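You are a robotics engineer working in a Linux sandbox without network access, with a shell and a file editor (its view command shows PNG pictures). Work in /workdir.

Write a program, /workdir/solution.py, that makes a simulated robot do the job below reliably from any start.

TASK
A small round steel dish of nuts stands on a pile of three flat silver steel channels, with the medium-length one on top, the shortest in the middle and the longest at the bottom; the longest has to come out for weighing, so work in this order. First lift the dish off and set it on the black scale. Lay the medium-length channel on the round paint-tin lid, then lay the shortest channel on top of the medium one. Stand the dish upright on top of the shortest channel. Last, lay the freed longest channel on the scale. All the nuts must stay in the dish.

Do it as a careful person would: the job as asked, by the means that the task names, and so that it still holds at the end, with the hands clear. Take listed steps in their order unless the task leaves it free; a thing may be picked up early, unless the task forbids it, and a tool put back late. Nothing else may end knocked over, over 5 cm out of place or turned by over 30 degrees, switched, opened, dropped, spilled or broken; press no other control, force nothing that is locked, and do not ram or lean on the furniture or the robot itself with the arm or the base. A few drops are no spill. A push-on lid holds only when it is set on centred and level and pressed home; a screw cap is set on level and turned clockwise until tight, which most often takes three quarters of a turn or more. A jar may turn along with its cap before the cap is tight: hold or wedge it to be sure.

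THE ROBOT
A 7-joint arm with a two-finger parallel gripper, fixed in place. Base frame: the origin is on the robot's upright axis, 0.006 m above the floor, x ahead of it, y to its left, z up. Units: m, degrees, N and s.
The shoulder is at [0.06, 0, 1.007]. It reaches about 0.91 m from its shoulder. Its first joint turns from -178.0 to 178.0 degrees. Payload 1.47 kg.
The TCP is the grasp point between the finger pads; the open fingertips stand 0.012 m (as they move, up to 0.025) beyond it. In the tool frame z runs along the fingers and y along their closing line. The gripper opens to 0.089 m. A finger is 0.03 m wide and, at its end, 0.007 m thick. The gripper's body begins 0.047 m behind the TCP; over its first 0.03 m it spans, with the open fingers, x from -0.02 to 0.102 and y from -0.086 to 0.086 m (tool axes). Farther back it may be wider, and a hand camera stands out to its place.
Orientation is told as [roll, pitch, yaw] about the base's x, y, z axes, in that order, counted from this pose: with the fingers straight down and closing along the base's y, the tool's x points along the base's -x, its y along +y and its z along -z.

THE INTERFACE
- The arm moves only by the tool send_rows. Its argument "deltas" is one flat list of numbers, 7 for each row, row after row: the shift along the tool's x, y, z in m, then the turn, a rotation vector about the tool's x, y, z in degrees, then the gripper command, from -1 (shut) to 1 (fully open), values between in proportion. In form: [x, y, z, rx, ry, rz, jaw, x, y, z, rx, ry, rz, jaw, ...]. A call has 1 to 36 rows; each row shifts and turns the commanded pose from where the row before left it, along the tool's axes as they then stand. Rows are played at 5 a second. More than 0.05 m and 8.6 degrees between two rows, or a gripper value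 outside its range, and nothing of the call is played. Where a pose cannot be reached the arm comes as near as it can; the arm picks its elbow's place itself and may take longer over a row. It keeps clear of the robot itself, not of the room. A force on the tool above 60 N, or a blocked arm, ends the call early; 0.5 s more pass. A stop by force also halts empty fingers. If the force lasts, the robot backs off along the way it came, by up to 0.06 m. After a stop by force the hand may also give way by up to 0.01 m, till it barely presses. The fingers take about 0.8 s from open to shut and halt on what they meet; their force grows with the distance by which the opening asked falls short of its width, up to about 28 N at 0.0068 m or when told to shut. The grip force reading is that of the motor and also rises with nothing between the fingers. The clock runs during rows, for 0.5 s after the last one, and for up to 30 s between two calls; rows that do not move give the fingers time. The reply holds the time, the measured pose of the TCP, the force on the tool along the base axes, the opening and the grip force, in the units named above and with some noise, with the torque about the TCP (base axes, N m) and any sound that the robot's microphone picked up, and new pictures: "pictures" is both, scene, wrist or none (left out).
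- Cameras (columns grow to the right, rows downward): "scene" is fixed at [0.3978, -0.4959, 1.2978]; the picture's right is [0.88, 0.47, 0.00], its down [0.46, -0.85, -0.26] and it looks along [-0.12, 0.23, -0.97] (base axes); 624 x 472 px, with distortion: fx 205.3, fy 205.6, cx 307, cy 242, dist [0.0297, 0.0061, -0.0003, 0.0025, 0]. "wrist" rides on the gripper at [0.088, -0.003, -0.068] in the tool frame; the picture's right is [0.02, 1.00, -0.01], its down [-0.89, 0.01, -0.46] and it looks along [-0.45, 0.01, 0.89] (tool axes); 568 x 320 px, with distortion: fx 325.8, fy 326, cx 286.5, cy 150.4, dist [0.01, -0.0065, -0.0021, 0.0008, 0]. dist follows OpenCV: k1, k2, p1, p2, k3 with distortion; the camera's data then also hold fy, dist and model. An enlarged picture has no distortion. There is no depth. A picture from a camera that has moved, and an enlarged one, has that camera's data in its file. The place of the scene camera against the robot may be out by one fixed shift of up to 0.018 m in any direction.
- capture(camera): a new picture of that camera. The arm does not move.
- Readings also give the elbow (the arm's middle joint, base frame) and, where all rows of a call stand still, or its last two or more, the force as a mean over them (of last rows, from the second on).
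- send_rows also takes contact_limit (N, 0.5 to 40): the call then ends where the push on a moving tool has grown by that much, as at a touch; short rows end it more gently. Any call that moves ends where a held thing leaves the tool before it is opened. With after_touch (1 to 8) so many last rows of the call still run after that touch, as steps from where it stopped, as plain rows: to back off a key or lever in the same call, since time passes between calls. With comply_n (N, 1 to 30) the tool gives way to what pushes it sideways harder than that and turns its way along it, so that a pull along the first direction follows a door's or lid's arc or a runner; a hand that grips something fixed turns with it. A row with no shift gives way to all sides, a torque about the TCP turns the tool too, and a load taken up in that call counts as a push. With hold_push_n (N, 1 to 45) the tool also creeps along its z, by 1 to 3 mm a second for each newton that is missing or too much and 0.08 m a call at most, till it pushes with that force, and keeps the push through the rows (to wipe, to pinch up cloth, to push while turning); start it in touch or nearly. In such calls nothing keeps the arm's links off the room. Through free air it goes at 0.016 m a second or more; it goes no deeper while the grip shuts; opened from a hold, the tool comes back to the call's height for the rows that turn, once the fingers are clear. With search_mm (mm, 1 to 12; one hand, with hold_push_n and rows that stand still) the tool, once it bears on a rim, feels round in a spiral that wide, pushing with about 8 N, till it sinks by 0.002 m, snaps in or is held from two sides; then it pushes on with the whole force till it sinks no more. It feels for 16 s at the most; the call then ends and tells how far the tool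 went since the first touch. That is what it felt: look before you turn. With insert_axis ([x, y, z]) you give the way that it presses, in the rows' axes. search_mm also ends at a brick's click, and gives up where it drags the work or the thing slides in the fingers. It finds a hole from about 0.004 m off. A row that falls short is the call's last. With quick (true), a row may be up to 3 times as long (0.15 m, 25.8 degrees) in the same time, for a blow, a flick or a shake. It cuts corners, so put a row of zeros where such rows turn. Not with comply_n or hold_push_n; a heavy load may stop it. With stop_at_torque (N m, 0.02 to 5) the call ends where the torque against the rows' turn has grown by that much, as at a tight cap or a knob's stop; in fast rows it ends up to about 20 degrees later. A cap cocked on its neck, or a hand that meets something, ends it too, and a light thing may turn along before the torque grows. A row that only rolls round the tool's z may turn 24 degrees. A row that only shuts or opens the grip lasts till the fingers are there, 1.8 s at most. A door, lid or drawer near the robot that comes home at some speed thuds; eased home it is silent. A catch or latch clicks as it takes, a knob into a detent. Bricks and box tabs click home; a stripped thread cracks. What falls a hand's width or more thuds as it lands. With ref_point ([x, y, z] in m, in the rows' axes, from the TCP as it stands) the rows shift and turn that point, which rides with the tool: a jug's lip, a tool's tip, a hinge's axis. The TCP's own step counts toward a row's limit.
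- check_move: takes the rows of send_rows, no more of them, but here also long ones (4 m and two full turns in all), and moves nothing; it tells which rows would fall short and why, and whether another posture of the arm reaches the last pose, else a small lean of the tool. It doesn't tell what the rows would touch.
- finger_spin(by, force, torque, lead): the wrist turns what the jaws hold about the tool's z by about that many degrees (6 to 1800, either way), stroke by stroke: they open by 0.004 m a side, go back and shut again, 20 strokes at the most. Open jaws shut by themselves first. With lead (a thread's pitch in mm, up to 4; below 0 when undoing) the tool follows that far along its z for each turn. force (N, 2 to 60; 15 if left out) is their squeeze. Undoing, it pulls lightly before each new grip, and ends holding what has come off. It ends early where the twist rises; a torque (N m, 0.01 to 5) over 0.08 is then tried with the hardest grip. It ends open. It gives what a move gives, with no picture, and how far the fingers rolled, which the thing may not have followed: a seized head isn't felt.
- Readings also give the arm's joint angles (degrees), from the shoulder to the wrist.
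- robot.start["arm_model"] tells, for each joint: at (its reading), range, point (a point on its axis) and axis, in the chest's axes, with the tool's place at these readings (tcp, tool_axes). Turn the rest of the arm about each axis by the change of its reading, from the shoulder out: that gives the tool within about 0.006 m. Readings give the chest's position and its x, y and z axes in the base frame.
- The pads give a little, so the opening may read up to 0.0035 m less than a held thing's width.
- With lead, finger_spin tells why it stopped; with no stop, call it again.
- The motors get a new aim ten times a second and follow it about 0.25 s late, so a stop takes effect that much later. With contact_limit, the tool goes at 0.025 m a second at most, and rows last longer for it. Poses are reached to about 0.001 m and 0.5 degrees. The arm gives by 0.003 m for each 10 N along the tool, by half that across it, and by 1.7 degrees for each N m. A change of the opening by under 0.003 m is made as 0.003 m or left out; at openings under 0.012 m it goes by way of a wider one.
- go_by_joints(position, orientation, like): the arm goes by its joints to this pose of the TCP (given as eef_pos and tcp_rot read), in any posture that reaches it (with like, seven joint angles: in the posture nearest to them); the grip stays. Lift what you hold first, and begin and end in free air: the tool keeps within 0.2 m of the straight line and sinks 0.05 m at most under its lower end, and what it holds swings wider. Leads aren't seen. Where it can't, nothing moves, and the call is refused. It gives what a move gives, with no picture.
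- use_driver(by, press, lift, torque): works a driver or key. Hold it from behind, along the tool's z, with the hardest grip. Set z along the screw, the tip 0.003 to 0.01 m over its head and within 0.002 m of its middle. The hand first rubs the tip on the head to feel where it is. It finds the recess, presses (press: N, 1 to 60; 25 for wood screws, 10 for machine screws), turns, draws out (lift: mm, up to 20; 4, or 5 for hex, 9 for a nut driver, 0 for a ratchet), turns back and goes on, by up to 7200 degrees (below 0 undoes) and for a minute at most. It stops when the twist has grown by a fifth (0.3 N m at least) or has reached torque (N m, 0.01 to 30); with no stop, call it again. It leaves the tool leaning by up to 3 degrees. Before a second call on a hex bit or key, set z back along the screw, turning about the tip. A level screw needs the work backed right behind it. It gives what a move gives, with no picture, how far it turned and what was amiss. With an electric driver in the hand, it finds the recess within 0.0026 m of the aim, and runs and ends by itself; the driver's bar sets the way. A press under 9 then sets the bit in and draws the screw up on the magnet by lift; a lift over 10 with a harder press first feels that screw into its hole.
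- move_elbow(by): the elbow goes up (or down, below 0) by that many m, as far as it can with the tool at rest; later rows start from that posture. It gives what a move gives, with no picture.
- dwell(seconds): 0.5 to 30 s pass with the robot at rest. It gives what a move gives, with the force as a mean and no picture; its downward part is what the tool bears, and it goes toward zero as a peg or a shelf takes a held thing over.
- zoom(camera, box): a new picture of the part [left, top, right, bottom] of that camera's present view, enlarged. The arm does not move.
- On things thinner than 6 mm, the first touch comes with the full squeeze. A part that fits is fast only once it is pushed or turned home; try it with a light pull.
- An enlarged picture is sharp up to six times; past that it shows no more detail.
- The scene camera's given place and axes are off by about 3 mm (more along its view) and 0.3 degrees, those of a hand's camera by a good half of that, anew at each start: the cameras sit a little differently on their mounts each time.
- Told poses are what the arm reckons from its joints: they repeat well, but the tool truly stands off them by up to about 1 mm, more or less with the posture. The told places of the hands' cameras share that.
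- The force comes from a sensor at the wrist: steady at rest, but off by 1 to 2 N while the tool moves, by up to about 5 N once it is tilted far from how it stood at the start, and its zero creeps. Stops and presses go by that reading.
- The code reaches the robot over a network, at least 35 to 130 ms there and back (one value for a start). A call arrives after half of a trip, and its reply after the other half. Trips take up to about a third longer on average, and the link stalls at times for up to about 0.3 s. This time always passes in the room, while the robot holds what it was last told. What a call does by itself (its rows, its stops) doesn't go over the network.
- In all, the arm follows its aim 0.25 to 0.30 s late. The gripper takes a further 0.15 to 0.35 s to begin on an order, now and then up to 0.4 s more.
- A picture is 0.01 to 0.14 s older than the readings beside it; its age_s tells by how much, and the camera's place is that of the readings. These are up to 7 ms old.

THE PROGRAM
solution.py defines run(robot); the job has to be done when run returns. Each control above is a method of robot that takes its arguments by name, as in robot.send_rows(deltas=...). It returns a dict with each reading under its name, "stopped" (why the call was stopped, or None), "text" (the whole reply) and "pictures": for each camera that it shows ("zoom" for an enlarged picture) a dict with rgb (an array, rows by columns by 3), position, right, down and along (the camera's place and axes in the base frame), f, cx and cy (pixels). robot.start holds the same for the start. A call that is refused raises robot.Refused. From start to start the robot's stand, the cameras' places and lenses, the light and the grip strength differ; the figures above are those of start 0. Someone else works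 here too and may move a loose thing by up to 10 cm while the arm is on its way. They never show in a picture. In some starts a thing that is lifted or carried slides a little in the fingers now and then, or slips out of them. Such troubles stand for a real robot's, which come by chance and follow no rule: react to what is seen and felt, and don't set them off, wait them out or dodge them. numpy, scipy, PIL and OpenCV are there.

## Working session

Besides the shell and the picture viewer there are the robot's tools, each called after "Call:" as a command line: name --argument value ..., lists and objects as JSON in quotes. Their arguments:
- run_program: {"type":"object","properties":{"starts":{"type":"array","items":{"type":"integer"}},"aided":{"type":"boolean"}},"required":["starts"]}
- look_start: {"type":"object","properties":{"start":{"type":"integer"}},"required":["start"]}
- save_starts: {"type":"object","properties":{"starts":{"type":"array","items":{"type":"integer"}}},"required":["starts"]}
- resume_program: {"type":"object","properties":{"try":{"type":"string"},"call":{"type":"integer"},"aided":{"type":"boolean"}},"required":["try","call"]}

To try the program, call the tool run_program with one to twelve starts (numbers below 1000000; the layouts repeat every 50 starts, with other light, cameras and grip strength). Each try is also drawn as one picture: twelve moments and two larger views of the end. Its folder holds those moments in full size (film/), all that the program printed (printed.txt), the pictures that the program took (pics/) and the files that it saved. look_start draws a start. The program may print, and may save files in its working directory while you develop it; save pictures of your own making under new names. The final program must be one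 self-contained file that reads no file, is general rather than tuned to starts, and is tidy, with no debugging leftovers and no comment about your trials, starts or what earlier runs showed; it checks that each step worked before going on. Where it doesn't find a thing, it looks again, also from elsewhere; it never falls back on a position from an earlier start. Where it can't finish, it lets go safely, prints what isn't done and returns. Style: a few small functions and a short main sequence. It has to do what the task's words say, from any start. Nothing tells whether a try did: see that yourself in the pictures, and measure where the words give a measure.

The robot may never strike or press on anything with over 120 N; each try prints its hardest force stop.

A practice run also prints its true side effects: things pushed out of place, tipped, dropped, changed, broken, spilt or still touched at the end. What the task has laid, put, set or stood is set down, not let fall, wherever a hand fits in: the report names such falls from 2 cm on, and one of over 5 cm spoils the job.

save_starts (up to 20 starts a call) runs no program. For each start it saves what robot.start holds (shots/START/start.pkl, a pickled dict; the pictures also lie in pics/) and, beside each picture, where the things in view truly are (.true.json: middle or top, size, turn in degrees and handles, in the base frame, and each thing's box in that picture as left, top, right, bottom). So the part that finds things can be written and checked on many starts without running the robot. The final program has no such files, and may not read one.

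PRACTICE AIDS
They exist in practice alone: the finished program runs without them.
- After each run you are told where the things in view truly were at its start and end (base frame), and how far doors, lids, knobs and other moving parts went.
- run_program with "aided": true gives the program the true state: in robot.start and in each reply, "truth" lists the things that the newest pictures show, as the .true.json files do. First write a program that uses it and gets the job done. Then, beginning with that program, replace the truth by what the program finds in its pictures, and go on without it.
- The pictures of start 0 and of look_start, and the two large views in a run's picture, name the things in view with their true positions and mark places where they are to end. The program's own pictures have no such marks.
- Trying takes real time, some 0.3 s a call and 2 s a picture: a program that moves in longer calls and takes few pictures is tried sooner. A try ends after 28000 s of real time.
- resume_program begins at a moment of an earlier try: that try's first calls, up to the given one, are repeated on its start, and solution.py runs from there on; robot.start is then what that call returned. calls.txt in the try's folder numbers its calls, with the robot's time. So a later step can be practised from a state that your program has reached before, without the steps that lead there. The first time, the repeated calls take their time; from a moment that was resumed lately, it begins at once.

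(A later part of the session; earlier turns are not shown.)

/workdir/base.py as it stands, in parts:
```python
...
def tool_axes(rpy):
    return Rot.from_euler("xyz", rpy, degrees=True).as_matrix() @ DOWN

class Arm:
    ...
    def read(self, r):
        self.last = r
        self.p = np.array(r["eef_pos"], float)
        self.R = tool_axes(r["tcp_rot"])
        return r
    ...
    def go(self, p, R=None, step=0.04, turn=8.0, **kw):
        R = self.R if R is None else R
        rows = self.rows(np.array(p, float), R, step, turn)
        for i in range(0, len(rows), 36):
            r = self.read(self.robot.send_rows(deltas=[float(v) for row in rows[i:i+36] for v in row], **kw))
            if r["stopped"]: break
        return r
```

Call:
run_program --starts '[0]' --aided true

```text
start 0: the program ran to its end; ended at 10 s after 8 calls; force stops 0; side effects: none; picture: runs/003_start0/film.png
truly, at the start (base frame, m): nut dish middle [0.467, -0.419, 0.816], turned -129.0 degrees; parts scale pan top [0.626, -0.234, 0.772], turned -145.0 degrees; punched channel middle [0.467, -0.419, 0.794], turned -129.0 degrees; paint tin lid middle [0.361, -0.648, 0.76], turned 173.0 degrees; punched channel middle [0.467, -0.419, 0.778], turned -129.0 degrees; punched channel middle [0.467, -0.419, 0.762], turned -129.0 degrees; nut middle [0.446, -0.421, 0.809], turned -144.0 degrees; nut middle [0.455, -0.402, 0.809], turned -167.0 degrees; nut middle [0.454, -0.436, 0.809], turned 101.0 degrees; nut middle [0.477, -0.401, 0.809], turned 170.0 degrees; nut middle [0.475, -0.438, 0.809], turned 124.0 degrees; nut middle [0.488, -0.42, 0.809], turned 147.0 degrees
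truly, at the end (base frame, m): nut dish middle [0.467, -0.419, 0.816], turned -129.0 degrees; parts scale pan top [0.626, -0.234, 0.772], turned -145.0 degrees; punched channel middle [0.467, -0.419, 0.794], turned -129.0 degrees; paint tin lid middle [0.361, -0.648, 0.76], turned 173.0 degrees; punched channel middle [0.467, -0.419, 0.778], turned -129.0 degrees; punched channel middle [0.467, -0.419, 0.762], turned -129.0 degrees; nut middle [0.488, -0.42, 0.809], turned 147.0 degrees; nut middle [0.477, -0.401, 0.809], turned 170.0 degrees; wide bolt strap middle [0.703, -0.638, 0.759], turned -58.0 degrees; painted bracket middle [0.778, -0.599, 0.768], turned -156.0 degrees; painted bracket middle [0.492, -0.748, 0.778], turned 155.0 degrees; nut middle [0.627, -0.763, 0.757], turned -37.0 degrees; parts scale middle [0.616, -0.219, 0.763], turned -145.0 degrees; wide bolt strap middle [0.504, -0.797, 0.76], turned -151.0 degrees; parts scale tare button middle [0.522, -0.18, 0.773], slid to -0.0 (shut 0.0, open 0.002); narrow bolt strap middle [0.572, -0.836, 0.759], turned -167.0 degrees
truly, parts that move: parts scale tare button slides from 0 (shut) to 2 (open) mm: -0 at the start, -0 to -0 on the way, -0 at the end
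 0.0, -0.5]
wrist_torque: [0.02, 0.02, 0.02]
opening: 0.0888
grip_force: 0.1
joint angles: [-62.1, 24.9, 14.2, 76.8, -6.1, 79.4, 81.2]
elbow: [0.1509, -0.144, 1.251]
joints allow a turn about the tool's z of: [100.0, -270.0]
chest position: [0.0001, 0.0001, 1.0071]
chest axes: [[1.0, 0.0001, -0.0001], [-0.0001, 1.0, 0.0], [0.0001, 0.0, 1.0]]
[ 0.43553398 -0.4578573   0.896     ] 51.0 t: 3.9
eef_pos: [0.4349, -0.4591, 0.8985]
tcp_rot: [-0.1, 0.2, 50.7]
wrist_force: [0.2, 0.0, 0.3]
wrist_torque: [0.0, 0.04, 0.0]
opening: 0.0888
grip_force: 0.1
joint angles: [-60.6, 27.5, 12.1, 92.1, -6.5, 61.0, 82.6]
elbow: [0.158, -0.1521, 1.243]
joints allow a turn about the tool's z of: [100.0, -280.0]
chest position: [-0.0, 0.0001, 1.0071]
chest axes: [[1.0, 0.0, 0.0], [0.0, 1.0, 0.0], [0.0, 0.0, 1.0]]
[ 0.36630874 -0.54334335  0.876     ] 51.0 t: 5.1
eef_pos: [0.3681, -0.5438, 0.8758]
tcp_rot: [-0.3, -0.4, 51.4]
wrist_force: [0.6, 0.6, 0.0]
wrist_torque: [-0.08, 0.07, 0.0]
opening: 0.0888
grip_force: 0.1
joint angles: [-68.8, 35.3, 10.9, 83.5, -6.5, 61.7, 71.8]
elbow: [0.1461, -0.194, 1.216]
joints allow a turn about the tool's z of: [110.0, -270.0]
chest position: [0.0001, 0.0001, 1.0071]
chest axes: [[1.0, 0.0, -0.0001], [0.0, 1.0, 0.0], [0.0001, 0.0, 1.0]]
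[ 0.49031438 -0.43787961  0.896     ] 141.0 t: 8.2
eef_pos: [0.4898, -0.4377, 0.8943]
tcp_rot: [0.4, 0.0, 140.9]
wrist_force: [0.0, -0.2, 0.0]
wrist_torque: [0.02, 0.0, -0.01]
opening: 0.0888
grip_force: 0.0
joint angles: [-66.8, 34.5, 28.3, 85.5, -17.8, 64.4, 4.1]
elbow: [0.163, -0.178, 1.2221]
joints allow a turn about the tool's z of: [190.0, -200.0]
chest position: [-0.0, 0.0001, 1.0071]
chest axes: [[1.0, 0.0, 0.0], [0.0, 1.0, 0.0], [0.0, 0.0, 1.0]]
[ 0.56025752 -0.49451845  0.866     ] 141.0 t: 9.4
eef_pos: [0.5608, -0.4946, 0.8663]
tcp_rot: [-0.2, -0.2, 141.0]
wrist_force: [0.0, -0.3, 0.3]
wrist_torque: [0.04, 0.0, 0.0]
opening: 0.0888
grip_force: 0.0
joint angles: [-53.9, 60.6, 23.4, 43.5, -20.5, 79.0, 1.2]
elbow: [0.2411, -0.213, 1.1089]
joints allow a turn about the tool's z of: [180.0, -180.0]
chest position: [-0.0001, 0.0001, 1.0071]
chest axes: [[1.0, 0.0, 0.0001], [0.0, 1.0, 0.0], [-0.0001, 0.0, 1.0]]
2.11 times; it has an f, cx and cy of its own {'position': array([ 0.6324, -0.5465,  0.9322]), 'right': array([-0.6145, -0.7889,  0.006 ]), 'down': array([-0.6994,  0.5484,  0.4584]), 'along': array([-0.3649,  0.2775, -0.8887]), 'f': 686.6, 'cx': 287.3, 'cy': 317.3, 'age_s': 0.049, 'rgb': (319, 568, 3)}
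```

```bash
cd /workdir; ls -R runs/003_start0; head -c 3800 runs/003_start0/printed.txt | tail -c 1800; cat runs/003_start0/calls.txt; cat runs/003_start0/pics/001*.json
```

```text
runs/003_start0:
calls.txt
film
film.png
pics
printed.txt
solution.py

runs/003_start0/film:
00_0s.png
01_3s.png
02_3s.png
03_4s.png
04_4s.png
05_5s.png
06_5s.png
07_8s.png
08_8s.png
09_9s.png
10_9s.png
11_10s.png

runs/003_start0/pics:
000_scene.json
000_scene.png
000_wrist.json
000_wrist.png
001_zoom.json
001_zoom.png
002_zoom.json
002_zoom.png
003_scene.json
003_scene.png
003_wrist.json
003_wrist.png
004_scene.json
004_scene.png
004_wrist.json
004_wrist.png
005_scene.json
005_scene.png
005_wrist.json
005_wrist.png
006_scene.json
006_scene.png
006_wrist.json
006_wrist.png
007_scene.json
007_scene.png
007_wrist.json
007_wrist.png
008_zoom.json
008_zoom.png
 an f, cx and cy of its own', 'truth', 'pictures']
2.18 times; it has an f, cx and cy of its own {'position': array([ 0.3978, -0.4959,  1.2978]), 'right': array([0.8808, 0.4734, 0.    ]), 'down': array([ 0.4573, -0.8509, -0.2586]), 'along': array([-0.1224,  0.2278, -0.966 ]), 'f': 448.0, 'cx': 217.5, 'cy': 127.8, 'age_s': 0.047, 'rgb': (471, 624, 3)}
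[ 0.42924078 -0.46562876  1.016     ] 51.0 t: 2.6
eef_pos: [0.4298, -0.4655, 1.0148]
tcp_rot: [0.3, 0.0, 50.9]
wrist_force: [0.3, 0.0, -0.5]
wrist_torque: [0.02, 0.02, 0.02]
opening: 0.0888
grip_force: 0.1
joint angles: [-62.1, 24.9, 14.2, 76.8, -6.1, 79.4, 81.2]
elbow: [0.1509, -0.144, 1.251]
joints allow a turn about the tool's z of: [100.0, -270.0]
chest position: [0.0001, 0.0001, 1.0071]
chest axes: [[1.0, 0.0001, -0.0001], [-0.0001, 1.0, 0.0], [0.0001, 0.0, 1.0]]
[ 0.43553398 -0.4578573   0.896     ] 51.0 t: 3.9
eef_pos: [0.4349, -0.4591, 0.8985]
tcp_rot: [-0.1, 0.2, 50.7]
wrist_force: [0.2, 0.0, 0.3]
wrist_torque: [0.0, 0.04, 0.0]
opening: 0.0888
grip_force: 0.1
joint angles: [-60.6, 27.5, 12.1, 92.1, -6.5, 61.0, 82.6]
elbow: [0.158, -0.1521, 1.243]
joints allow a turn about the tool's z of: [100.0, -280.0]
chest position: [-0.0, 0.0001, 1.0071]
chest axes: [[1.0, 0.0, 0.0], [0.0, 1.0, 0.0], [0.0, 0.0, 1.0]]
[ 0.36630874 -0.54334335  0.876     ] 51.0 t: 5.1
eef_pos: [0.3681, -0.5438, 0.8758]
tcp_rot: [-0.3, -0.4, 51.4]
wrist_force: [0.6, 0.6, 0.0]
wrist_torque: [-0.08, 0.07, 0.0]
opening: 0.0888
grip_force: 0.1
joint angles: [-68.8, 35.3, 10.9, 83.5, -6.5, 61.7, 71.8]
elbow: [0.1461, -0.194, 1.216]
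joints allow a turn about the tool's z of: [110.0, -270.0]
chest position: [0.0001, 0.0001, 1.0071]
chest axes: [[1.0, 0.0, -0.0001], [0.0, 1.0, 0.0], [0.0001, 0.0, 1.0]]
[ 0.49031438 -0.43787961  0.896     ] 141.0 t: 8.2
e1 0.1 s zoom
2 0.2 s zoom
3 2.6 s send_rows
4 3.9 s send_rows
5 5.1 s send_rows
6 8.2 s send_rows
7 9.4 s send_rows
8 9.7 s zoom
{"position": [0.3978, -0.4959, 1.2978], "right": [0.8808, 0.4734, 0.0], "down": [0.4573, -0.8509, -0.2586], "along": [-0.1224, 0.2278, -0.966], "f": 1242.0, "cx": 66.5, "cy": -11.0, "age_s": 0.047}
```

```bash
cd /workdir; cat > mont.py <<'E'
import sys
from PIL import Image, ImageDraw
out=sys.argv[1]; cols=int(sys.argv[2]); fs=sys.argv[3:]
ims=[Image.open(f).convert('RGB') for f in fs]
w=max(i.width for i in ims); h=max(i.height for i in ims)
M=Image.new('RGB',(w*cols,h*((len(ims)+cols-1)//cols)))
for k,i in enumerate(ims):
    ImageDraw.Draw(i).text((3,3),'/'.join(fs[k].split('/')[-3:]),fill=(255,255,0))
    M.paste(i,(k%cols*w,k//cols*h))
M.save(out)
E
P=runs/003_start0/pics; python3 mont.py m.png 3 $P/001_zoom.png $P/002_zoom.png $P/004_scene.png $P/00[3-7]_wrist.png $P/008_zoom.png
```

```text
(no output)
```

View /workdir/m.png

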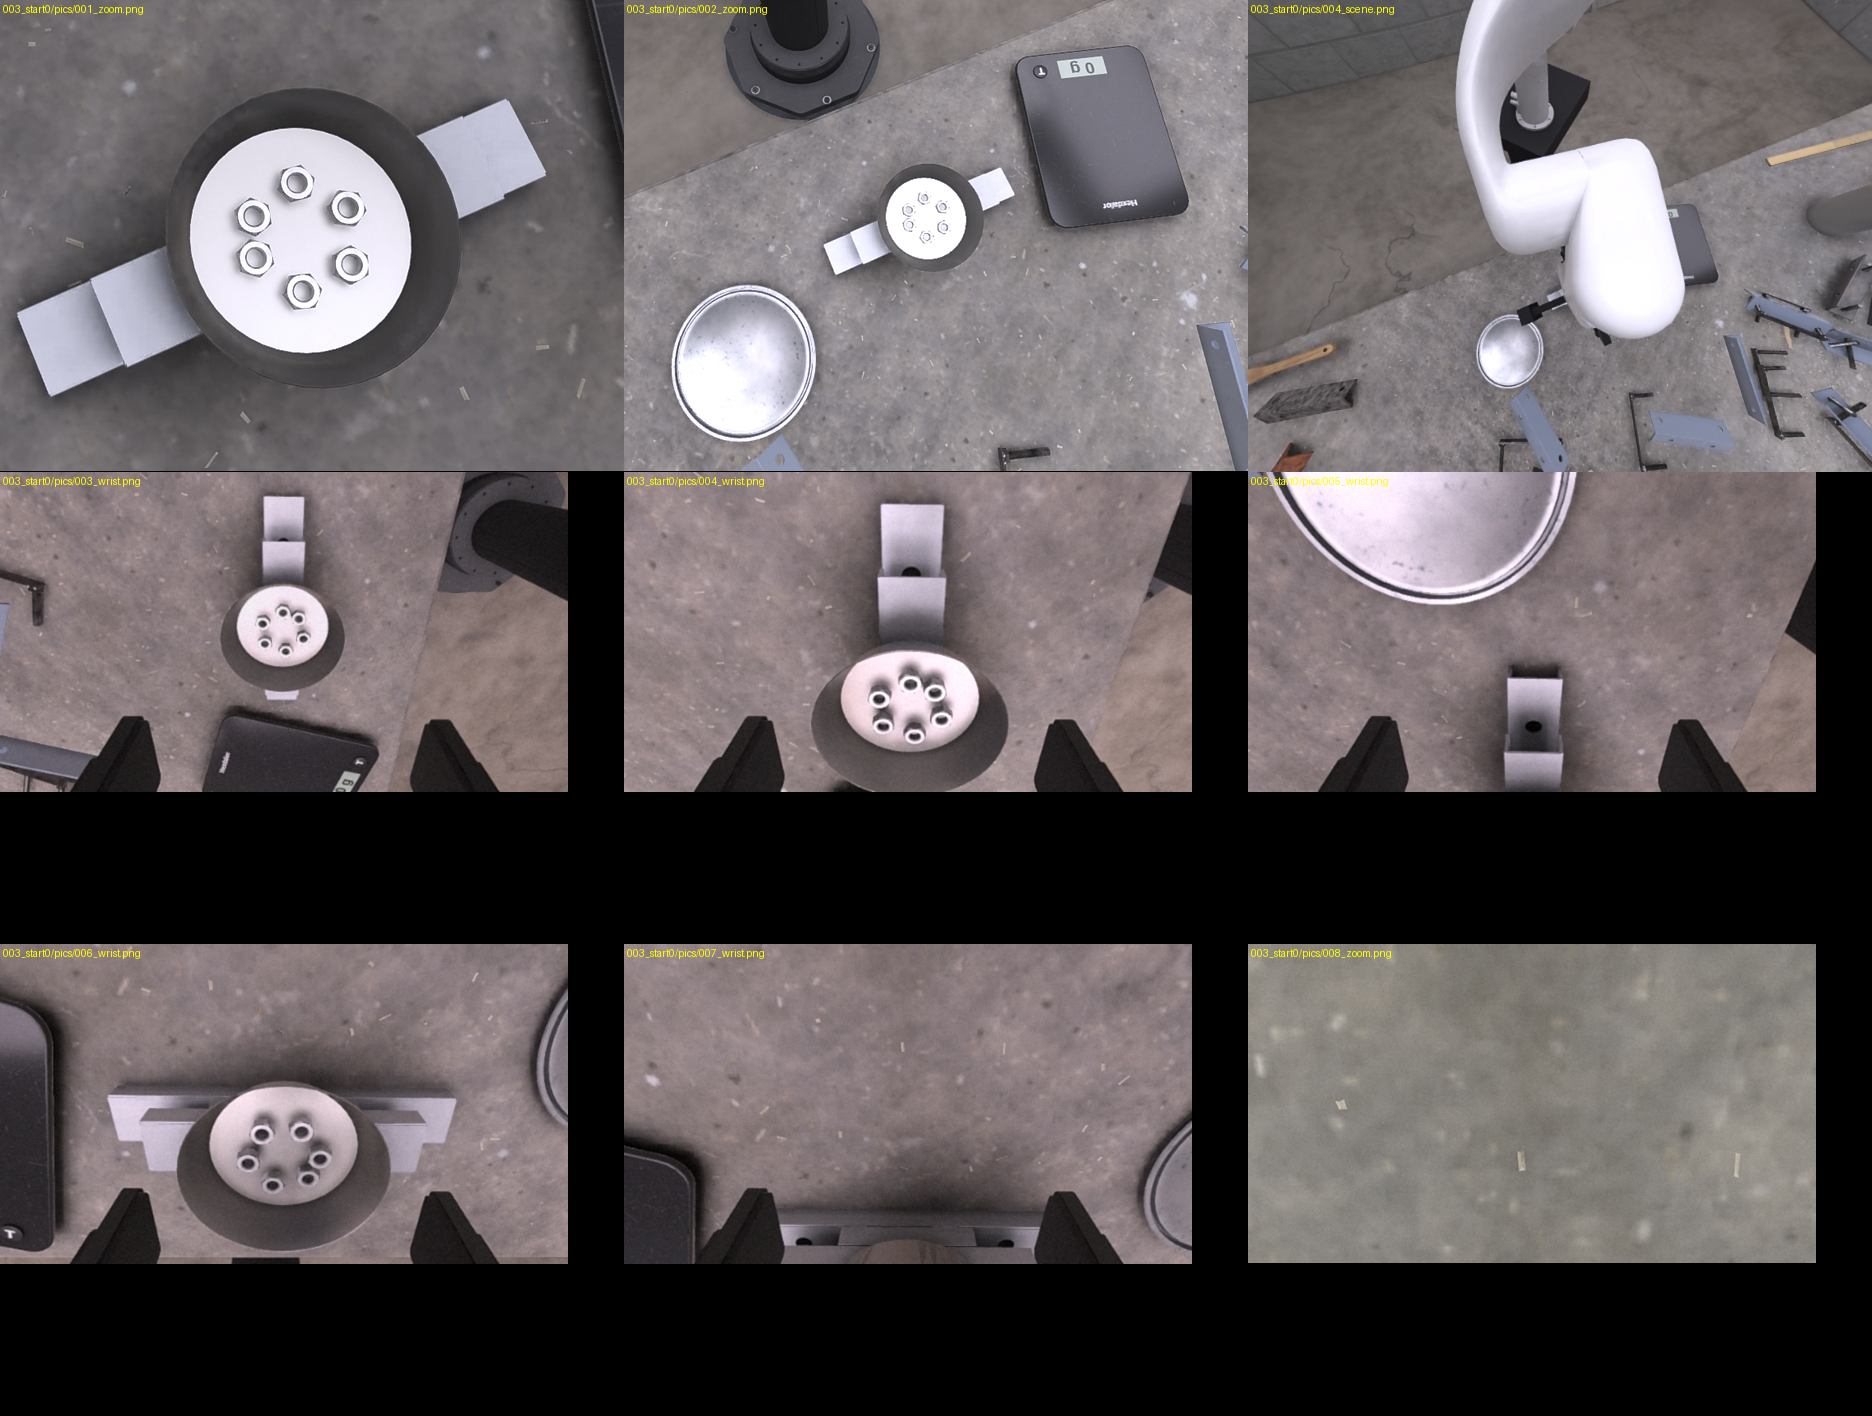

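```bash
cd /workdir; cat base.py > solution.py; cat >> solution.py <<'E'

def s(tag, r):
    print(tag, r['t'], r['eef_pos'], r['tcp_rot'], r['wrist_force'], r['wrist_torque'], r['opening'], r['grip_force'], r['stopped'])
def run(robot):
    a = Arm(robot)
    R = tool_axes([0, 0, 45])
    p = np.array([0.36,-0.53,0.83]) + [-0.05,0.03,0]
    r = a.go(p, R); s('go', r); print(p)
    for i in range(3):
        r = a.read(robot.send_rows(deltas=[0,0,0,0,0,0,1]*2)); s('zero', r)
    print(r['text'], list(r.keys()))
    for jaw in (1, 0.6, 0.35, 0.1, -0.17, -0.5, -1):
        a.jaw = jaw
        r = a.read(robot.send_rows(deltas=[0,0,0,0,0,0,jaw]*3)); s('jaw', r)
        r = a.go([p[0],p[1],0.785], R)
        r = a.go([p[0],p[1],0.755], R, step=0.001, contact_limit=3); s('touch', r)
        if jaw==1: print(r['text'])
        r = a.read(robot.dwell(seconds=0.5)); s('dwell', r)
        r = a.go([p[0],p[1],0.80], R)
    print(r['text'])
    print([t['name'] for t in r['truth']])
    for rad in (0.70,0.72,0.74):
        g = np.array([0.06+rad*0.45, -rad*0.893, 0.81])
        r = robot.check_move(deltas=[*map(float,a.R.T@(g-a.p)),0,0,0,-1]); print(rad, {k:v for k,v in r.items() if k!='truth'})
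E
```

```text
(no output)
```

Call:
run_program --starts '[0]' --aided true

```text
start 0: the program ran to its end; ended at 62 s after 42 calls; force stops 0; side effects: none; picture: runs/004_start0/film.png
truly, at the start (base frame, m): nut dish middle [0.467, -0.419, 0.816], turned -129.0 degrees; parts scale pan top [0.626, -0.234, 0.772], turned -145.0 degrees; punched channel middle [0.467, -0.419, 0.794], turned -129.0 degrees; paint tin lid middle [0.361, -0.648, 0.76], turned 173.0 degrees; punched channel middle [0.467, -0.419, 0.778], turned -129.0 degrees; punched channel middle [0.467, -0.419, 0.762], turned -129.0 degrees; nut middle [0.446, -0.421, 0.809], turned -144.0 degrees; nut middle [0.455, -0.402, 0.809], turned -167.0 degrees; nut middle [0.454, -0.436, 0.809], turned 101.0 degrees; nut middle [0.477, -0.401, 0.809], turned 170.0 degrees; nut middle [0.475, -0.438, 0.809], turned 124.0 degrees; nut middle [0.488, -0.42, 0.809], turned 147.0 degrees
truly, at the end (base frame, m): nut dish middle [0.467, -0.419, 0.816], turned -129.0 degrees; parts scale pan top [0.626, -0.234, 0.772], turned -145.0 degrees; punched channel middle [0.467, -0.419, 0.794], turned -129.0 degrees; paint tin lid middle [0.361, -0.648, 0.76], turned 173.0 degrees; punched channel middle [0.467, -0.419, 0.762], turned -129.0 degrees; nut middle [0.446, -0.421, 0.809], turned -144.0 degrees; nut middle [0.454, -0.436, 0.809], turned 101.0 degrees; nut middle [0.455, -0.402, 0.809], turned -167.0 degrees; nut middle [0.475, -0.438, 0.809], turned 124.0 degrees; nut middle [0.477, -0.401, 0.809], turned 170.0 degrees; nut middle [0.488, -0.42, 0.809], turned 147.0 degrees; painted bracket middle [0.492, -0.748, 0.778], turned 155.0 degrees; wide bolt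 strap middle [0.504, -0.797, 0.76], turned -151.0 degrees; parts scale tare button middle [0.522, -0.18, 0.773], slid to -0.0 (shut 0.0, open 0.002); wide bolt strap middle [0.703, -0.638, 0.759], turned -58.0 degrees; nut middle [0.627, -0.763, 0.757], turned -37.0 degrees
truly, parts that move: parts scale tare button slides from 0 (shut) to 2 (open) mm: -0 at the start, -0 to -0 on the way, -0 at the end
in row 9: the force on the tool changed by as much as was asked; the commanded pose now lies on the row's line, as far along as the tool got
dwell 46.5 [0.31, -0.5005, 0.7781] [0.0, 0.1, 45.2] [0.1, 0.0, 0.0] [0.0, 0.01, 0.0] 0.0367 0.1 None
jaw 49.0 [0.3102, -0.4995, 0.8] [-0.1, -0.4, 44.7] [0.3, -0.1, 0.1] [0.02, 0.04, 0.0] 0.0219 0.0 None
touch 52.3 [0.3102, -0.5004, 0.7789] [0.0, 0.0, 45.2] [0.2, 0.2, 0.6] [-0.05, 0.01, 0.0] 0.0219 0.3 stopped in row 9: the force on the tool changed by as much as was asked; the commanded pose now lies on the row's line, as far along as the tool got
dwell 53.4 [0.3101, -0.5003, 0.7789] [0.0, 0.1, 45.2] [0.2, 0.1, 0.0] [-0.02, 0.02, 0.01] 0.0219 0.1 None
jaw 55.9 [0.3098, -0.4998, 0.8004] [0.1, 0.0, 44.7] [-0.1, 0.0, -0.1] [0.0, -0.02, -0.01] 0.0 22.6 None
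touch 59.1 [0.31, -0.4996, 0.7779] [0.1, 0.0, 45.2] [-0.1, 0.3, 0.3] [-0.03, 0.01, 0.0] 0.0 22.6 stopped in row 9: the force on the tool changed by as much as was asked; the commanded pose now lies on the row's line, as far along as the tool got
dwell 60.2 [0.31, -0.4996, 0.7779] [0.1, 0.0, 45.2] [0.0, 0.2, 0.1] [-0.04, -0.01, 0.0] 0.0 22.6 None
t: 61.2
eef_pos: [0.3097, -0.4993, 0.8]
tcp_rot: [-0.3, 0.1, 44.7]
wrist_force: [-0.2, 0.1, 0.3]
wrist_torque: [-0.01, -0.01, -0.01]
opening: 0.0
grip_force: 22.5
joint angles: [-64.8, 28.8, 1.5, 107.1, -1.1, 43.8, 72.6]
elbow: [0.1408, -0.1688, 1.2379]
joints allow a turn about the tool's z of: [140.0, -280.0]
chest position: [-0.0, 0.0002, 1.0071]
chest axes: [[1.0, 0.0, 0.0], [0.0, 1.0, -0.0001], [0.0, 0.0001, 1.0]]
['nut dish', 'parts scale pan', 'punched channel', 'paint tin lid', 'punched channel', 'punched channel', 'nut', 'nut', 'nut', 'nut', 'nut', 'nut', 'painted bracket', 'wide bolt strap', 'parts scale tare button', 'wide bolt strap']
0.7 {'stopped': None, 'text': 'every row is in reach', 'every row is in reach': '', 'pictures': {}}
0.72 {'stopped': None, 'text': 'every row is in reach', 'every row is in reach': '', 'pictures': {}}
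0.74 {'stopped': None, 'text': 'would fall short: row 1 (row 1: the arm is stretched; short by 0.017 m and 0.0 degrees; no clear posture reaches the last pose from here; it does with the tool turned by [-21.0, -21.0, 0.0] degrees about the base axes)', 'would fall short': 'row 1 (row 1: the arm is stretched; short by 0.017 m and 0.0 degrees; no clear posture reaches the last pose from here; it does with the tool turned by [-21.0, -21.0, 0.0] degrees about the base axes)', 'pictures': {}}
```

```bash
cd /workdir; cat runs/004_start0/printed.txt | cut -c1-330 | head -62
```

```text
go 3.0 [0.3094, -0.501, 0.8301] [-0.2, -0.2, 45.0] [-0.2, -0.1, -0.1] [0.01, -0.03, 0.0] 0.0888 0.1 None
[ 0.31 -0.5   0.83]
zero 4.9 [0.3102, -0.5003, 0.8301] [-0.2, -0.2, 45.0] [0.1, -0.2, 0.2] [0.03, 0.01, 0.0] 0.0888 0.1 None
zero 5.9 [0.3102, -0.5003, 0.8301] [-0.2, -0.2, 45.0] [0.1, -0.1, 0.1] [0.02, 0.01, 0.0] 0.0888 0.0 None
zero 7.0 [0.3102, -0.5003, 0.8301] [-0.2, -0.2, 45.0] [0.0, 0.0, -0.1] [0.01, 0.0, 0.0] 0.0888 0.1 None
t: 7.0
eef_pos: [0.3102, -0.5003, 0.8301]
tcp_rot: [-0.2, -0.2, 45.0]
wrist_force: [0.0, 0.0, -0.1]
mean force: [0.0, -0.07, 0.0]
wrist_torque: [0.01, 0.0, 0.0]
opening: 0.0888
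grip_force: 0.1
joint angles: [-69.8, 26.2, 7.0, 105.7, -3.9, 48.2, 74.1]
elbow: [0.1269, -0.163, 1.247]
joints allow a turn about the tool's z of: [110.0, -280.0]
chest position: [-0.0, 0.0001, 1.0071]
chest axes: [[1.0, 0.0, 0.0], [0.0, 1.0, 0.0], [0.0, 0.0, 1.0]] ['stopped', 'text', 't', 'eef_pos', 'tcp_rot', 'wrist_force', 'mean force', 'wrist_torque', 'opening', 'grip_force', 'joint angles', 'elbow', "joints allow a turn about the tool's z of", 'chest position', 'chest axes', 'truth', 'pictures']
jaw 8.2 [0.3102, -0.5003, 0.8301] [-0.2, -0.2, 45.0] [0.0, 0.0, 0.1] [0.0, 0.01, 0.0] 0.0888 0.0 None
touch 14.4 [0.3102, -0.5002, 0.766] [0.0, 0.2, 45.1] [0.4, 0.4, 0.7] [-0.04, -0.04, 0.02] 0.0888 0.1 stopped in row 23: the force on the tool changed by as much as was asked; the commanded pose now lies on the row's line, as far along as the tool got
t: 14.4
eef_pos: [0.3102, -0.5002, 0.766]
tcp_rot: [0.0, 0.2, 45.1]
wrist_force: [0.4, 0.4, 0.7]
wrist_torque: [-0.04, -0.04, 0.02]
opening: 0.0888
grip_force: 0.1
joint angles: [-68.2, 33.0, 5.3, 107.0, -4.7, 40.2, 74.7]
elbow: [0.1401, -0.1871, 1.224]
joints allow a turn about the tool's z of: [140.0, -280.0]
chest position: [-0.0, 0.0001, 1.0071]
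chest axes: [[1.0, 0.0, 0.0], [0.0, 1.0, 0.0], [0.0, 0.0, 1.0]]
stopped in row 23: the force on the tool changed by as much as was asked; the commanded pose now lies on the row's line, as far along as the tool got
dwell 15.5 [0.31, -0.5005, 0.766] [0.0, 0.2, 45.1] [0.1, 0.3, 0.4] [0.0, -0.01, 0.01] 0.0888 0.1 None
jaw 18.3 [0.3091, -0.4996, 0.7999] [-0.1, -0.3, 45.1] [-0.1, -0.1, 0.0] [0.02, -0.01, 0.0] 0.0707 0.2 None
touch 23.0 [0.3102, -0.5008, 0.7723] [0.0, 0.1, 45.2] [0.1, 0.0, 0.8] [0.01, 0.01, 0.0] 0.0707 0.5 stopped in row 16: the force on the tool changed by as much as was asked; the commanded pose now lies on the row's line, as far along as the tool got
dwell 24.1 [0.3098, -0.4998, 0.7722] [0.1, 0.1, 45.2] [-0.2, 0.1, 0.5] [0.01, -0.04, 0.01] 0.0707 0.1 None
jaw 26.6 [0.3099, -0.5002, 0.7998] [-0.1, -0.4, 44.7] [0.0, 0.1, 0.1] [-0.02, -0.01, 0.0] 0.0599 0.0 None
touch 30.8 [0.3102, -0.5006, 0.7749] [0.0, 0.0, 45.2] [0.3, 0.0, 0.4] [-0.01, 0.01, 0.0] 0.0599 0.5 stopped in row 14: the force on the tool changed by as much as was asked; the commanded pose now lies on the row's line, as far along as the tool got
dwell 31.9 [0.3102, -0.5006, 0.7749] [0.1, 0.1, 45.2] [0.2, 0.3, 0.2] [-0.03, 0.0, 0.01] 0.0599 0.3 None
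jaw 34.6 [0.3104, -0.4998, 0.7997] [0.0, 0.1, 44.7] [0.2, 0.1, -0.3] [-0.02, 0.02, 0.0] 0.0489 0.2 None
touch 38.6 [0.3098, -0.5, 0.7767] [0.0, 0.0, 45.2] [0.0, 0.3, 0.5] [-0.03, 0.0, 0.0] 0.0489 0.1 stopped in row 12: the force on the tool changed by as much as was asked; the commanded pose now lies on the row's line, as far along as the tool got
dwell 39.7 [0.3098, -0.5001, 0.7767] [0.0, 0.1, 45.2] [0.0, 0.2, 0.2] [-0.01, 0.0, 0.0] 0.0489 0.1 None
jaw 42.2 [0.3098, -0.4998, 0.8003] [0.0, 0.1, 44.7] [0.2, 0.0, -0.1] [0.0, 0.02, 0.0] 0.0367 0.0 None
touch 45.4 [0.31, -0.5005, 0.7781] [0.0, 0.0, 45.2] [0.2, 0.1, 0.4] [0.01, 0.03, 0.01] 0.0367 0.0 stopped in row 9: the force on the tool changed by as much as was asked; the commanded pose now lies on the row's line, as far along as the tool got
dwell 46.5 [0.31, -0.5005, 0.7781] [0.0, 0.1, 45.2] [0.1, 0.0, 0.0] [0.0, 0.01, 0.0] 0.0367 0.1 None
jaw 49.0 [0.3102, -0.4995, 0.8] [-0.1, -0.4, 44.7] [0.3, -0.1, 0.1] [0.02, 0.04, 0.0] 0.0219 0.0 None
touch 52.3 [0.3102, -0.5004, 0.7789] [0.0, 0.0, 45.2] [0.2, 0.2, 0.6] [-0.05, 0.01, 0.0] 0.0219 0.3 stopped in row 9: the force on the tool changed by as much as was asked; the commanded pose now lies on the row's line, as far along as the tool got
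dwell 53.4 [0.3101, -0.5003, 0.7789] [0.0, 0.1, 45.2] [0.2, 0.1, 0.0] [-0.02, 0.02, 0.01] 0.0219 0.1 None
jaw 55.9 [0.3098, -0.4998, 0.8004] [0.1, 0.0, 44.7] [-0.1, 0.0, -0.1] [0.0, -0.02, -0.01] 0.0 22.6 None
touch 59.1 [0.31, -0.4996, 0.7779] [0.1, 0.0, 45.2] [-0.1, 0.3, 0.3] [-0.03, 0.01, 0.0] 0.0 22.6 stopped in row 9: the force on the tool changed by as much as was asked; the commanded pose now lies on the row's line, as far along as the tool got
dwell 60.2 [0.31, -0.4996, 0.7779] [0.1, 0.0, 45.2] [0.0, 0.2, 0.1] [-0.04, -0.01, 0.0] 0.0 22.6 None
t: 61.2
eef_pos: [0.3097, -0.4993, 0.8]
tcp_rot: [-0.3, 0.1, 44.7]
wrist_force: [-0.2, 0.1, 0.3]
wrist_torque: [-0.01, -0.01, -0.01]
opening: 0.0
grip_force: 22.5
joint angles: [-64.8, 28.8, 1.5, 107.1, -1.1, 43.8, 72.6]
elbow: [0.1408, -0.1688, 1.2379]
joints allow a turn about the tool's z of: [140.0, -280.0]
```

```bash
cd /workdir; cat > base.py <<'E'
import pickle
import numpy as np
import cv2
from scipy.spatial.transform import Rotation as Rot

DOWN = np.diag([-1.0, 1.0, -1.0])
UP = np.array([0, 0, 1.0])

def tool_axes(rpy):
    return Rot.from_euler("xyz", rpy, degrees=True).as_matrix() @ DOWN

class Arm:
    def __init__(self, robot):
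        self.robot = robot
        self.jaw = 1.0
        self.read(robot.start, True)
    def read(self, r, sync=False):
        self.last = r
        self.mp = np.array(r["eef_pos"], float)
        self.mR = tool_axes(r["tcp_rot"])
        if sync or r["stopped"]:
            self.p, self.R = self.mp, self.mR
        return r
    def rows(self, p, R, step=0.04, turn=8.0):
        rv = Rot.from_matrix(self.R.T @ R).as_rotvec()
        n = int(max(1, np.ceil(np.linalg.norm(p - self.p) / step), np.ceil(np.degrees(np.linalg.norm(rv)) / turn)))
        out = []
        for i in range(n):
            Ri = self.R @ Rot.from_rotvec(rv * i / n).as_matrix()
            out.append([*(Ri.T @ (p - self.p) / n), *np.degrees(rv / n), self.jaw])
        return out
    def go(self, p, R=None, step=0.04, turn=8.0, rest=0, **kw):
        R = self.R if R is None else R
        p = np.array(p, float)
        rows = self.rows(p, R, step, turn) + [[0]*6+[self.jaw]]*rest
        self.p, self.R = p, R
        for i in range(0, len(rows), 36):
            r = self.read(self.robot.send_rows(deltas=[float(v) for row in rows[i:i+36] for v in row], **kw))
            if r["stopped"]: break
        return r
    def grip(self, width, n=3, **kw):
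        self.jaw = float(np.clip(width / 0.0445 - 1, -1, 1))
        return self.read(self.robot.send_rows(deltas=([0]*6+[self.jaw])*n, **kw))

class Truth:
    def __init__(self): self.T = {}
    def add(self, r):
        seen = {}
        for t in r.get('truth', []):
            n = {'nut dish':'dish','parts scale pan':'scale','paint tin lid':'lid'}.get(t['name'])
            if t['name']=='punched channel': n = 'S' if t['size'][0]<0.13 else 'M' if t['size'][0]<0.2 else 'L'
            if n:
                t = dict(t); t['c'] = np.array(t.get('centre', t.get('top'))); seen[n] = t
        self.T.update(seen)
        return seen
E
cat base.py > solution.py; cat >> solution.py <<'E'

def run(robot):
    a = Arm(robot); tr = Truth(); tr.add(robot.start); T = tr.T
    def log(tag, r, held=None):
        old = {k:(v['c'],v['yaw']) for k,v in T.items()}
        seen = tr.add(r)
        msg = ''
        for k,v in seen.items():
            if k==held: msg += f" {k} in hand {np.round(1000*a.mR.T@(v['c']-a.mp))} tilt {v['tilt']} dyaw {(v['yaw']-r['tcp_rot'][2])%180:.0f}"
            elif k in old and np.linalg.norm(v['c']-old[k][0])>0.0025: msg += f" !!MOVED {k} {np.round(1000*(v['c']-old[k][0]))} {v['yaw']-old[k][1]} tilt {v.get('tilt')}"
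        extra = [l for l in r['text'].split('\n') if l.split(':')[0] not in ('t','eef_pos','tcp_rot','wrist_force','mean force','wrist_torque','opening','grip_force','joint angles','elbow',"joints allow a turn about the tool's z of",'chest position','chest axes') and 'as much as was asked' not in l]
        print(tag, r['t'], r['eef_pos'], r.get('mean force', r['wrist_force']), r['opening'], r['grip_force'], msg, '!!'+str(extra) if extra else '')
    def az(c): return np.degrees(np.arctan2(c[1], c[0]-0.06))
    def move(name, dest):
        c = T[name]['c']
        for h in (0.10, 0.04):
            c = T[name]['c']
            if name=='dish':
                yaw = az(c)+90; lean=[-24,0]
                R = tool_axes([*lean, yaw]); out = tool_axes([0,0,yaw])[:,1]
                tip = c + out*0.0545 + UP*0.0145 + R[:,2]*0.018
                w = 0.028
            else:
                yaw = (T[name]['yaw']+45)%180-45; lean=[0,20 if name!='L' else 0]
                R = tool_axes([*lean, yaw])
                tip = c + UP*(0.008-0.0135+0.015*np.sin(np.radians(lean[1])))
                w = 0.056
            g = tip - R[:,2]*0.0241
            a.jaw = w/0.0445-1
            log(name+' above', a.go(g+UP*h, R, pictures='both'))
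        log('at', a.go(g, R, step=0.005, contact_limit=5, rest=2))
        log('shut', a.grip(0), name)
        c = T[name]['c']; rel = R.T@(c-a.p)
        log('lift', a.go([g[0],g[1],g[2]+0.01], step=0.005), name)
        half = 0.0145 if name=='dish' else 0.008
        hz = T0 + 0.075 + half
        log('lift', a.go([g[0],g[1],g[2]+hz-c[2]], step=0.015, rest=3, pictures='both'), name)
        for f in (0.33,0.5,1,1):
            d = T[dest]['c']
            top = d[2] + {'scale':0,'lid':0.003}.get(dest,0.008)
            if name=='dish': y2 = az(d)+90
            elif dest=='lid': y2 = az(d)+180
            elif dest=='M': y2 = T['M']['yaw']%180
            else: y2 = T['scale']['yaw']%180
            yaw += (y2-yaw)*f
            R2 = tool_axes([*lean,yaw])
            goal = np.array([d[0],d[1],hz]) - R2@rel
            log('carry', a.go(a.p+(goal-a.p)*f, R2, step=0.02, turn=5, **({'pictures':'both'} if f==1 else {})), name)
        rel = a.mR.T@(T[name]['c']-a.mp)
        goal = np.array([d[0],d[1],top+half]) - R2@rel
        log('lower', a.go(goal+UP*0.012, step=0.012), name)
        log('touch', a.go(goal-UP*0.01, step=0.0015, contact_limit=3), name)
        log('open', a.grip(w), name)
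        log('back', a.go(a.p-a.R[:,2]*0.03 if name=='dish' else a.p+UP*0.03, step=0.01))
        log('up', a.go([a.p[0],a.p[1],T0+0.15], pictures='both'))
        print('   placed off', np.round(1000*(T[name]['c']-T[dest]['c'])))
    T0 = T['L']['foot_top_z'][0]
    for n,d in (('dish','scale'),('M','lid'),('S','M'),('dish','S'),('L','scale')):
        move(n,d)
E
```

```text
(no output)
```

Call:
run_program --starts '[0]' --aided true

```text
start 0: the program ran to its end; ended at 130 s after 75 calls; force stops 0; side effects: none; picture: runs/005_start0/film.png
truly, at the start (base frame, m): nut dish middle [0.467, -0.419, 0.816], turned -129.0 degrees; parts scale pan top [0.626, -0.234, 0.772], turned -145.0 degrees; punched channel middle [0.467, -0.419, 0.794], turned -129.0 degrees; paint tin lid middle [0.361, -0.648, 0.76], turned 173.0 degrees; punched channel middle [0.467, -0.419, 0.778], turned -129.0 degrees; punched channel middle [0.467, -0.419, 0.762], turned -129.0 degrees; nut middle [0.446, -0.421, 0.809], turned -144.0 degrees; nut middle [0.455, -0.402, 0.809], turned -167.0 degrees; nut middle [0.454, -0.436, 0.809], turned 101.0 degrees; nut middle [0.477, -0.401, 0.809], turned 170.0 degrees; nut middle [0.475, -0.438, 0.809], turned 124.0 degrees; nut middle [0.488, -0.42, 0.809], turned 147.0 degrees
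truly, at the end (base frame, m): nut dish middle [0.361, -0.649, 0.809], turned -148.0 degrees; parts scale pan top [0.626, -0.234, 0.772], turned -145.0 degrees; punched channel middle [0.362, -0.649, 0.771], turned -65.0 degrees; paint tin lid middle [0.362, -0.648, 0.76], turned 173.0 degrees; punched channel middle [0.626, -0.235, 0.78], turned -145.0 degrees; parts scale middle [0.616, -0.219, 0.763], turned -145.0 degrees; parts scale tare button middle [0.522, -0.18, 0.773], slid to -0.0 (shut 0.0, open 0.002); painted bracket middle [0.892, -0.258, 0.773], turned 6.0 degrees; wide bolt strap middle [0.894, -0.27, 0.773], turned 6.0 degrees; narrow bolt strap middle [0.894, -0.269, 0.763], turned 6.0 degrees; painted bracket middle [0.849, -0.436, 0.764], turned 123.0 degrees; dry leaf middle [0.919, -0.295, 0.755], turned -60.0 degrees; narrow bolt strap middle [0.913, -0.397, 0.759], turned -62.0 degrees; wide bolt strap middle [0.924, -0.445, 0.765], turned -59.0 degrees; strapped steel bracket middle [1.003, -0.129, 0.767], turned -102.0 degrees; painted bracket middle [0.778, -0.599, 0.768], turned -156.0 degrees
truly, parts that move: parts scale tare button slides from 0 (shut) to 2 (open) mm: -0 at the start, -0 to -0 on the way, -0 at the end
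2115, 0.861] [0.54, -1.12, 0.28] 0.0059 27.2  dish in hand [ -1. -44.  39.] tilt 2 dyaw 9 
carry 90.8 [0.4875, -0.3461, 0.8619] [0.4, -1.5, -0.2] 0.0059 26.8  dish in hand [ -1. -44.  39.] tilt 2 dyaw 9 
carry 93.2 [0.4067, -0.4763, 0.8609] [0.3, -1.3, -0.5] 0.0059 27.4  dish in hand [ -1. -44.  39.] tilt 2 dyaw 9 
carry 95.4 [0.3363, -0.5999, 0.8605] [0.4, -0.7, -1.4] 0.0059 27.2  dish in hand [ -0. -44.  39.] tilt 2 dyaw 9 
carry 96.3 [0.3363, -0.5997, 0.8609] [0.47, -0.87, -1.21] 0.0059 26.7  dish in hand [ -0. -43.  39.] tilt 3 dyaw 9 
lower 97.3 [0.3382, -0.5985, 0.8387] [0.3, -0.7, -1.2] 0.0059 27.3  dish in hand [ -0. -44.  39.] tilt 3 dyaw 9 
touch 100.0 [0.3371, -0.5989, 0.8281] [0.4, -0.9, 0.7] 0.0059 26.9  dish in hand [ -0. -44.  39.] tilt 3 dyaw 9 
open 101.9 [0.3378, -0.5985, 0.8283] [0.41, -0.89, -0.14] 0.0281 0.1  dish in hand [  0. -43.  40.] tilt 2 dyaw 7 
back 103.1 [0.3323, -0.5867, 0.8552] [0.3, -0.9, -0.5] 0.0281 0.0  
up 104.2 [0.332, -0.5872, 0.9036] [0.3, -1.0, -0.6] 0.0281 0.0  
   placed off [ 0.  1. 22.]
L above 106.2 [0.4672, -0.4187, 0.8814] [0.2, 0.3, -0.1] 0.0559 0.0  
L above 107.2 [0.4677, -0.4184, 0.8213] [-0.1, 0.2, 0.1] 0.0559 0.0  
at 110.1 [0.4676, -0.4184, 0.7811] [0.17, 0.02, 0.1] 0.0559 0.1  
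shut 111.9 [0.4675, -0.4185, 0.7814] [0.15, 0.1, 0.13] 0.0367 28.2  L in hand [ 1.  0. 19.] tilt 0 dyaw 0 
lift 113.2 [0.467, -0.4184, 0.7908] [0.3, 0.3, -1.5] 0.0367 27.8  L in hand [ 1.  0. 20.] tilt 0 dyaw 0 
lift 115.4 [0.467, -0.4191, 0.8567] [-0.01, 0.25, -1.49] 0.0367 28.4  L in hand [ 1.  0. 20.] tilt 0 dyaw 0 
carry 117.1 [0.5191, -0.3585, 0.856] [-0.1, 0.0, -1.6] 0.0367 27.6  L in hand [ 1.  0. 20.] tilt 0 dyaw 0 
carry 118.8 [0.5729, -0.2968, 0.8567] [0.0, -0.1, -1.6] 0.0367 27.3  L in hand [ 1.  0. 20.] tilt 0 dyaw 180 
carry 120.4 [0.6268, -0.2348, 0.8567] [0.2, -0.1, -1.3] 0.0367 27.6  L in hand [ 1.  0. 20.] tilt 0 dyaw 180 
carry 121.3 [0.6268, -0.2344, 0.8568] [0.05, 0.08, -1.67] 0.0367 27.7  L in hand [ 1. -0. 20.] tilt 0 dyaw 180 
lower 122.7 [0.627, -0.233, 0.8133] [0.0, 0.2, -1.4] 0.0367 27.9  L in hand [ 1. -0. 20.] tilt 0 dyaw 180 
touch 125.8 [0.6278, -0.2337, 0.7996] [-0.3, 0.3, 0.5] 0.0367 28.1  L in hand [ 1.  0. 20.] tilt 0 dyaw 180 
open 127.6 [0.6271, -0.2342, 0.7994] [0.05, 0.29, 0.05] 0.0556 0.1  L in hand [ 1. -0. 19.] tilt 0 dyaw 180 
back 129.0 [0.6268, -0.2336, 0.8296] [0.1, -0.1, -0.2] 0.0556 0.0  
up 130.1 [0.6264, -0.2335, 0.9037] [0.0, 0.3, -0.2] 0.0551 0.2  
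   placed off [ 0. -1.  8.]
```

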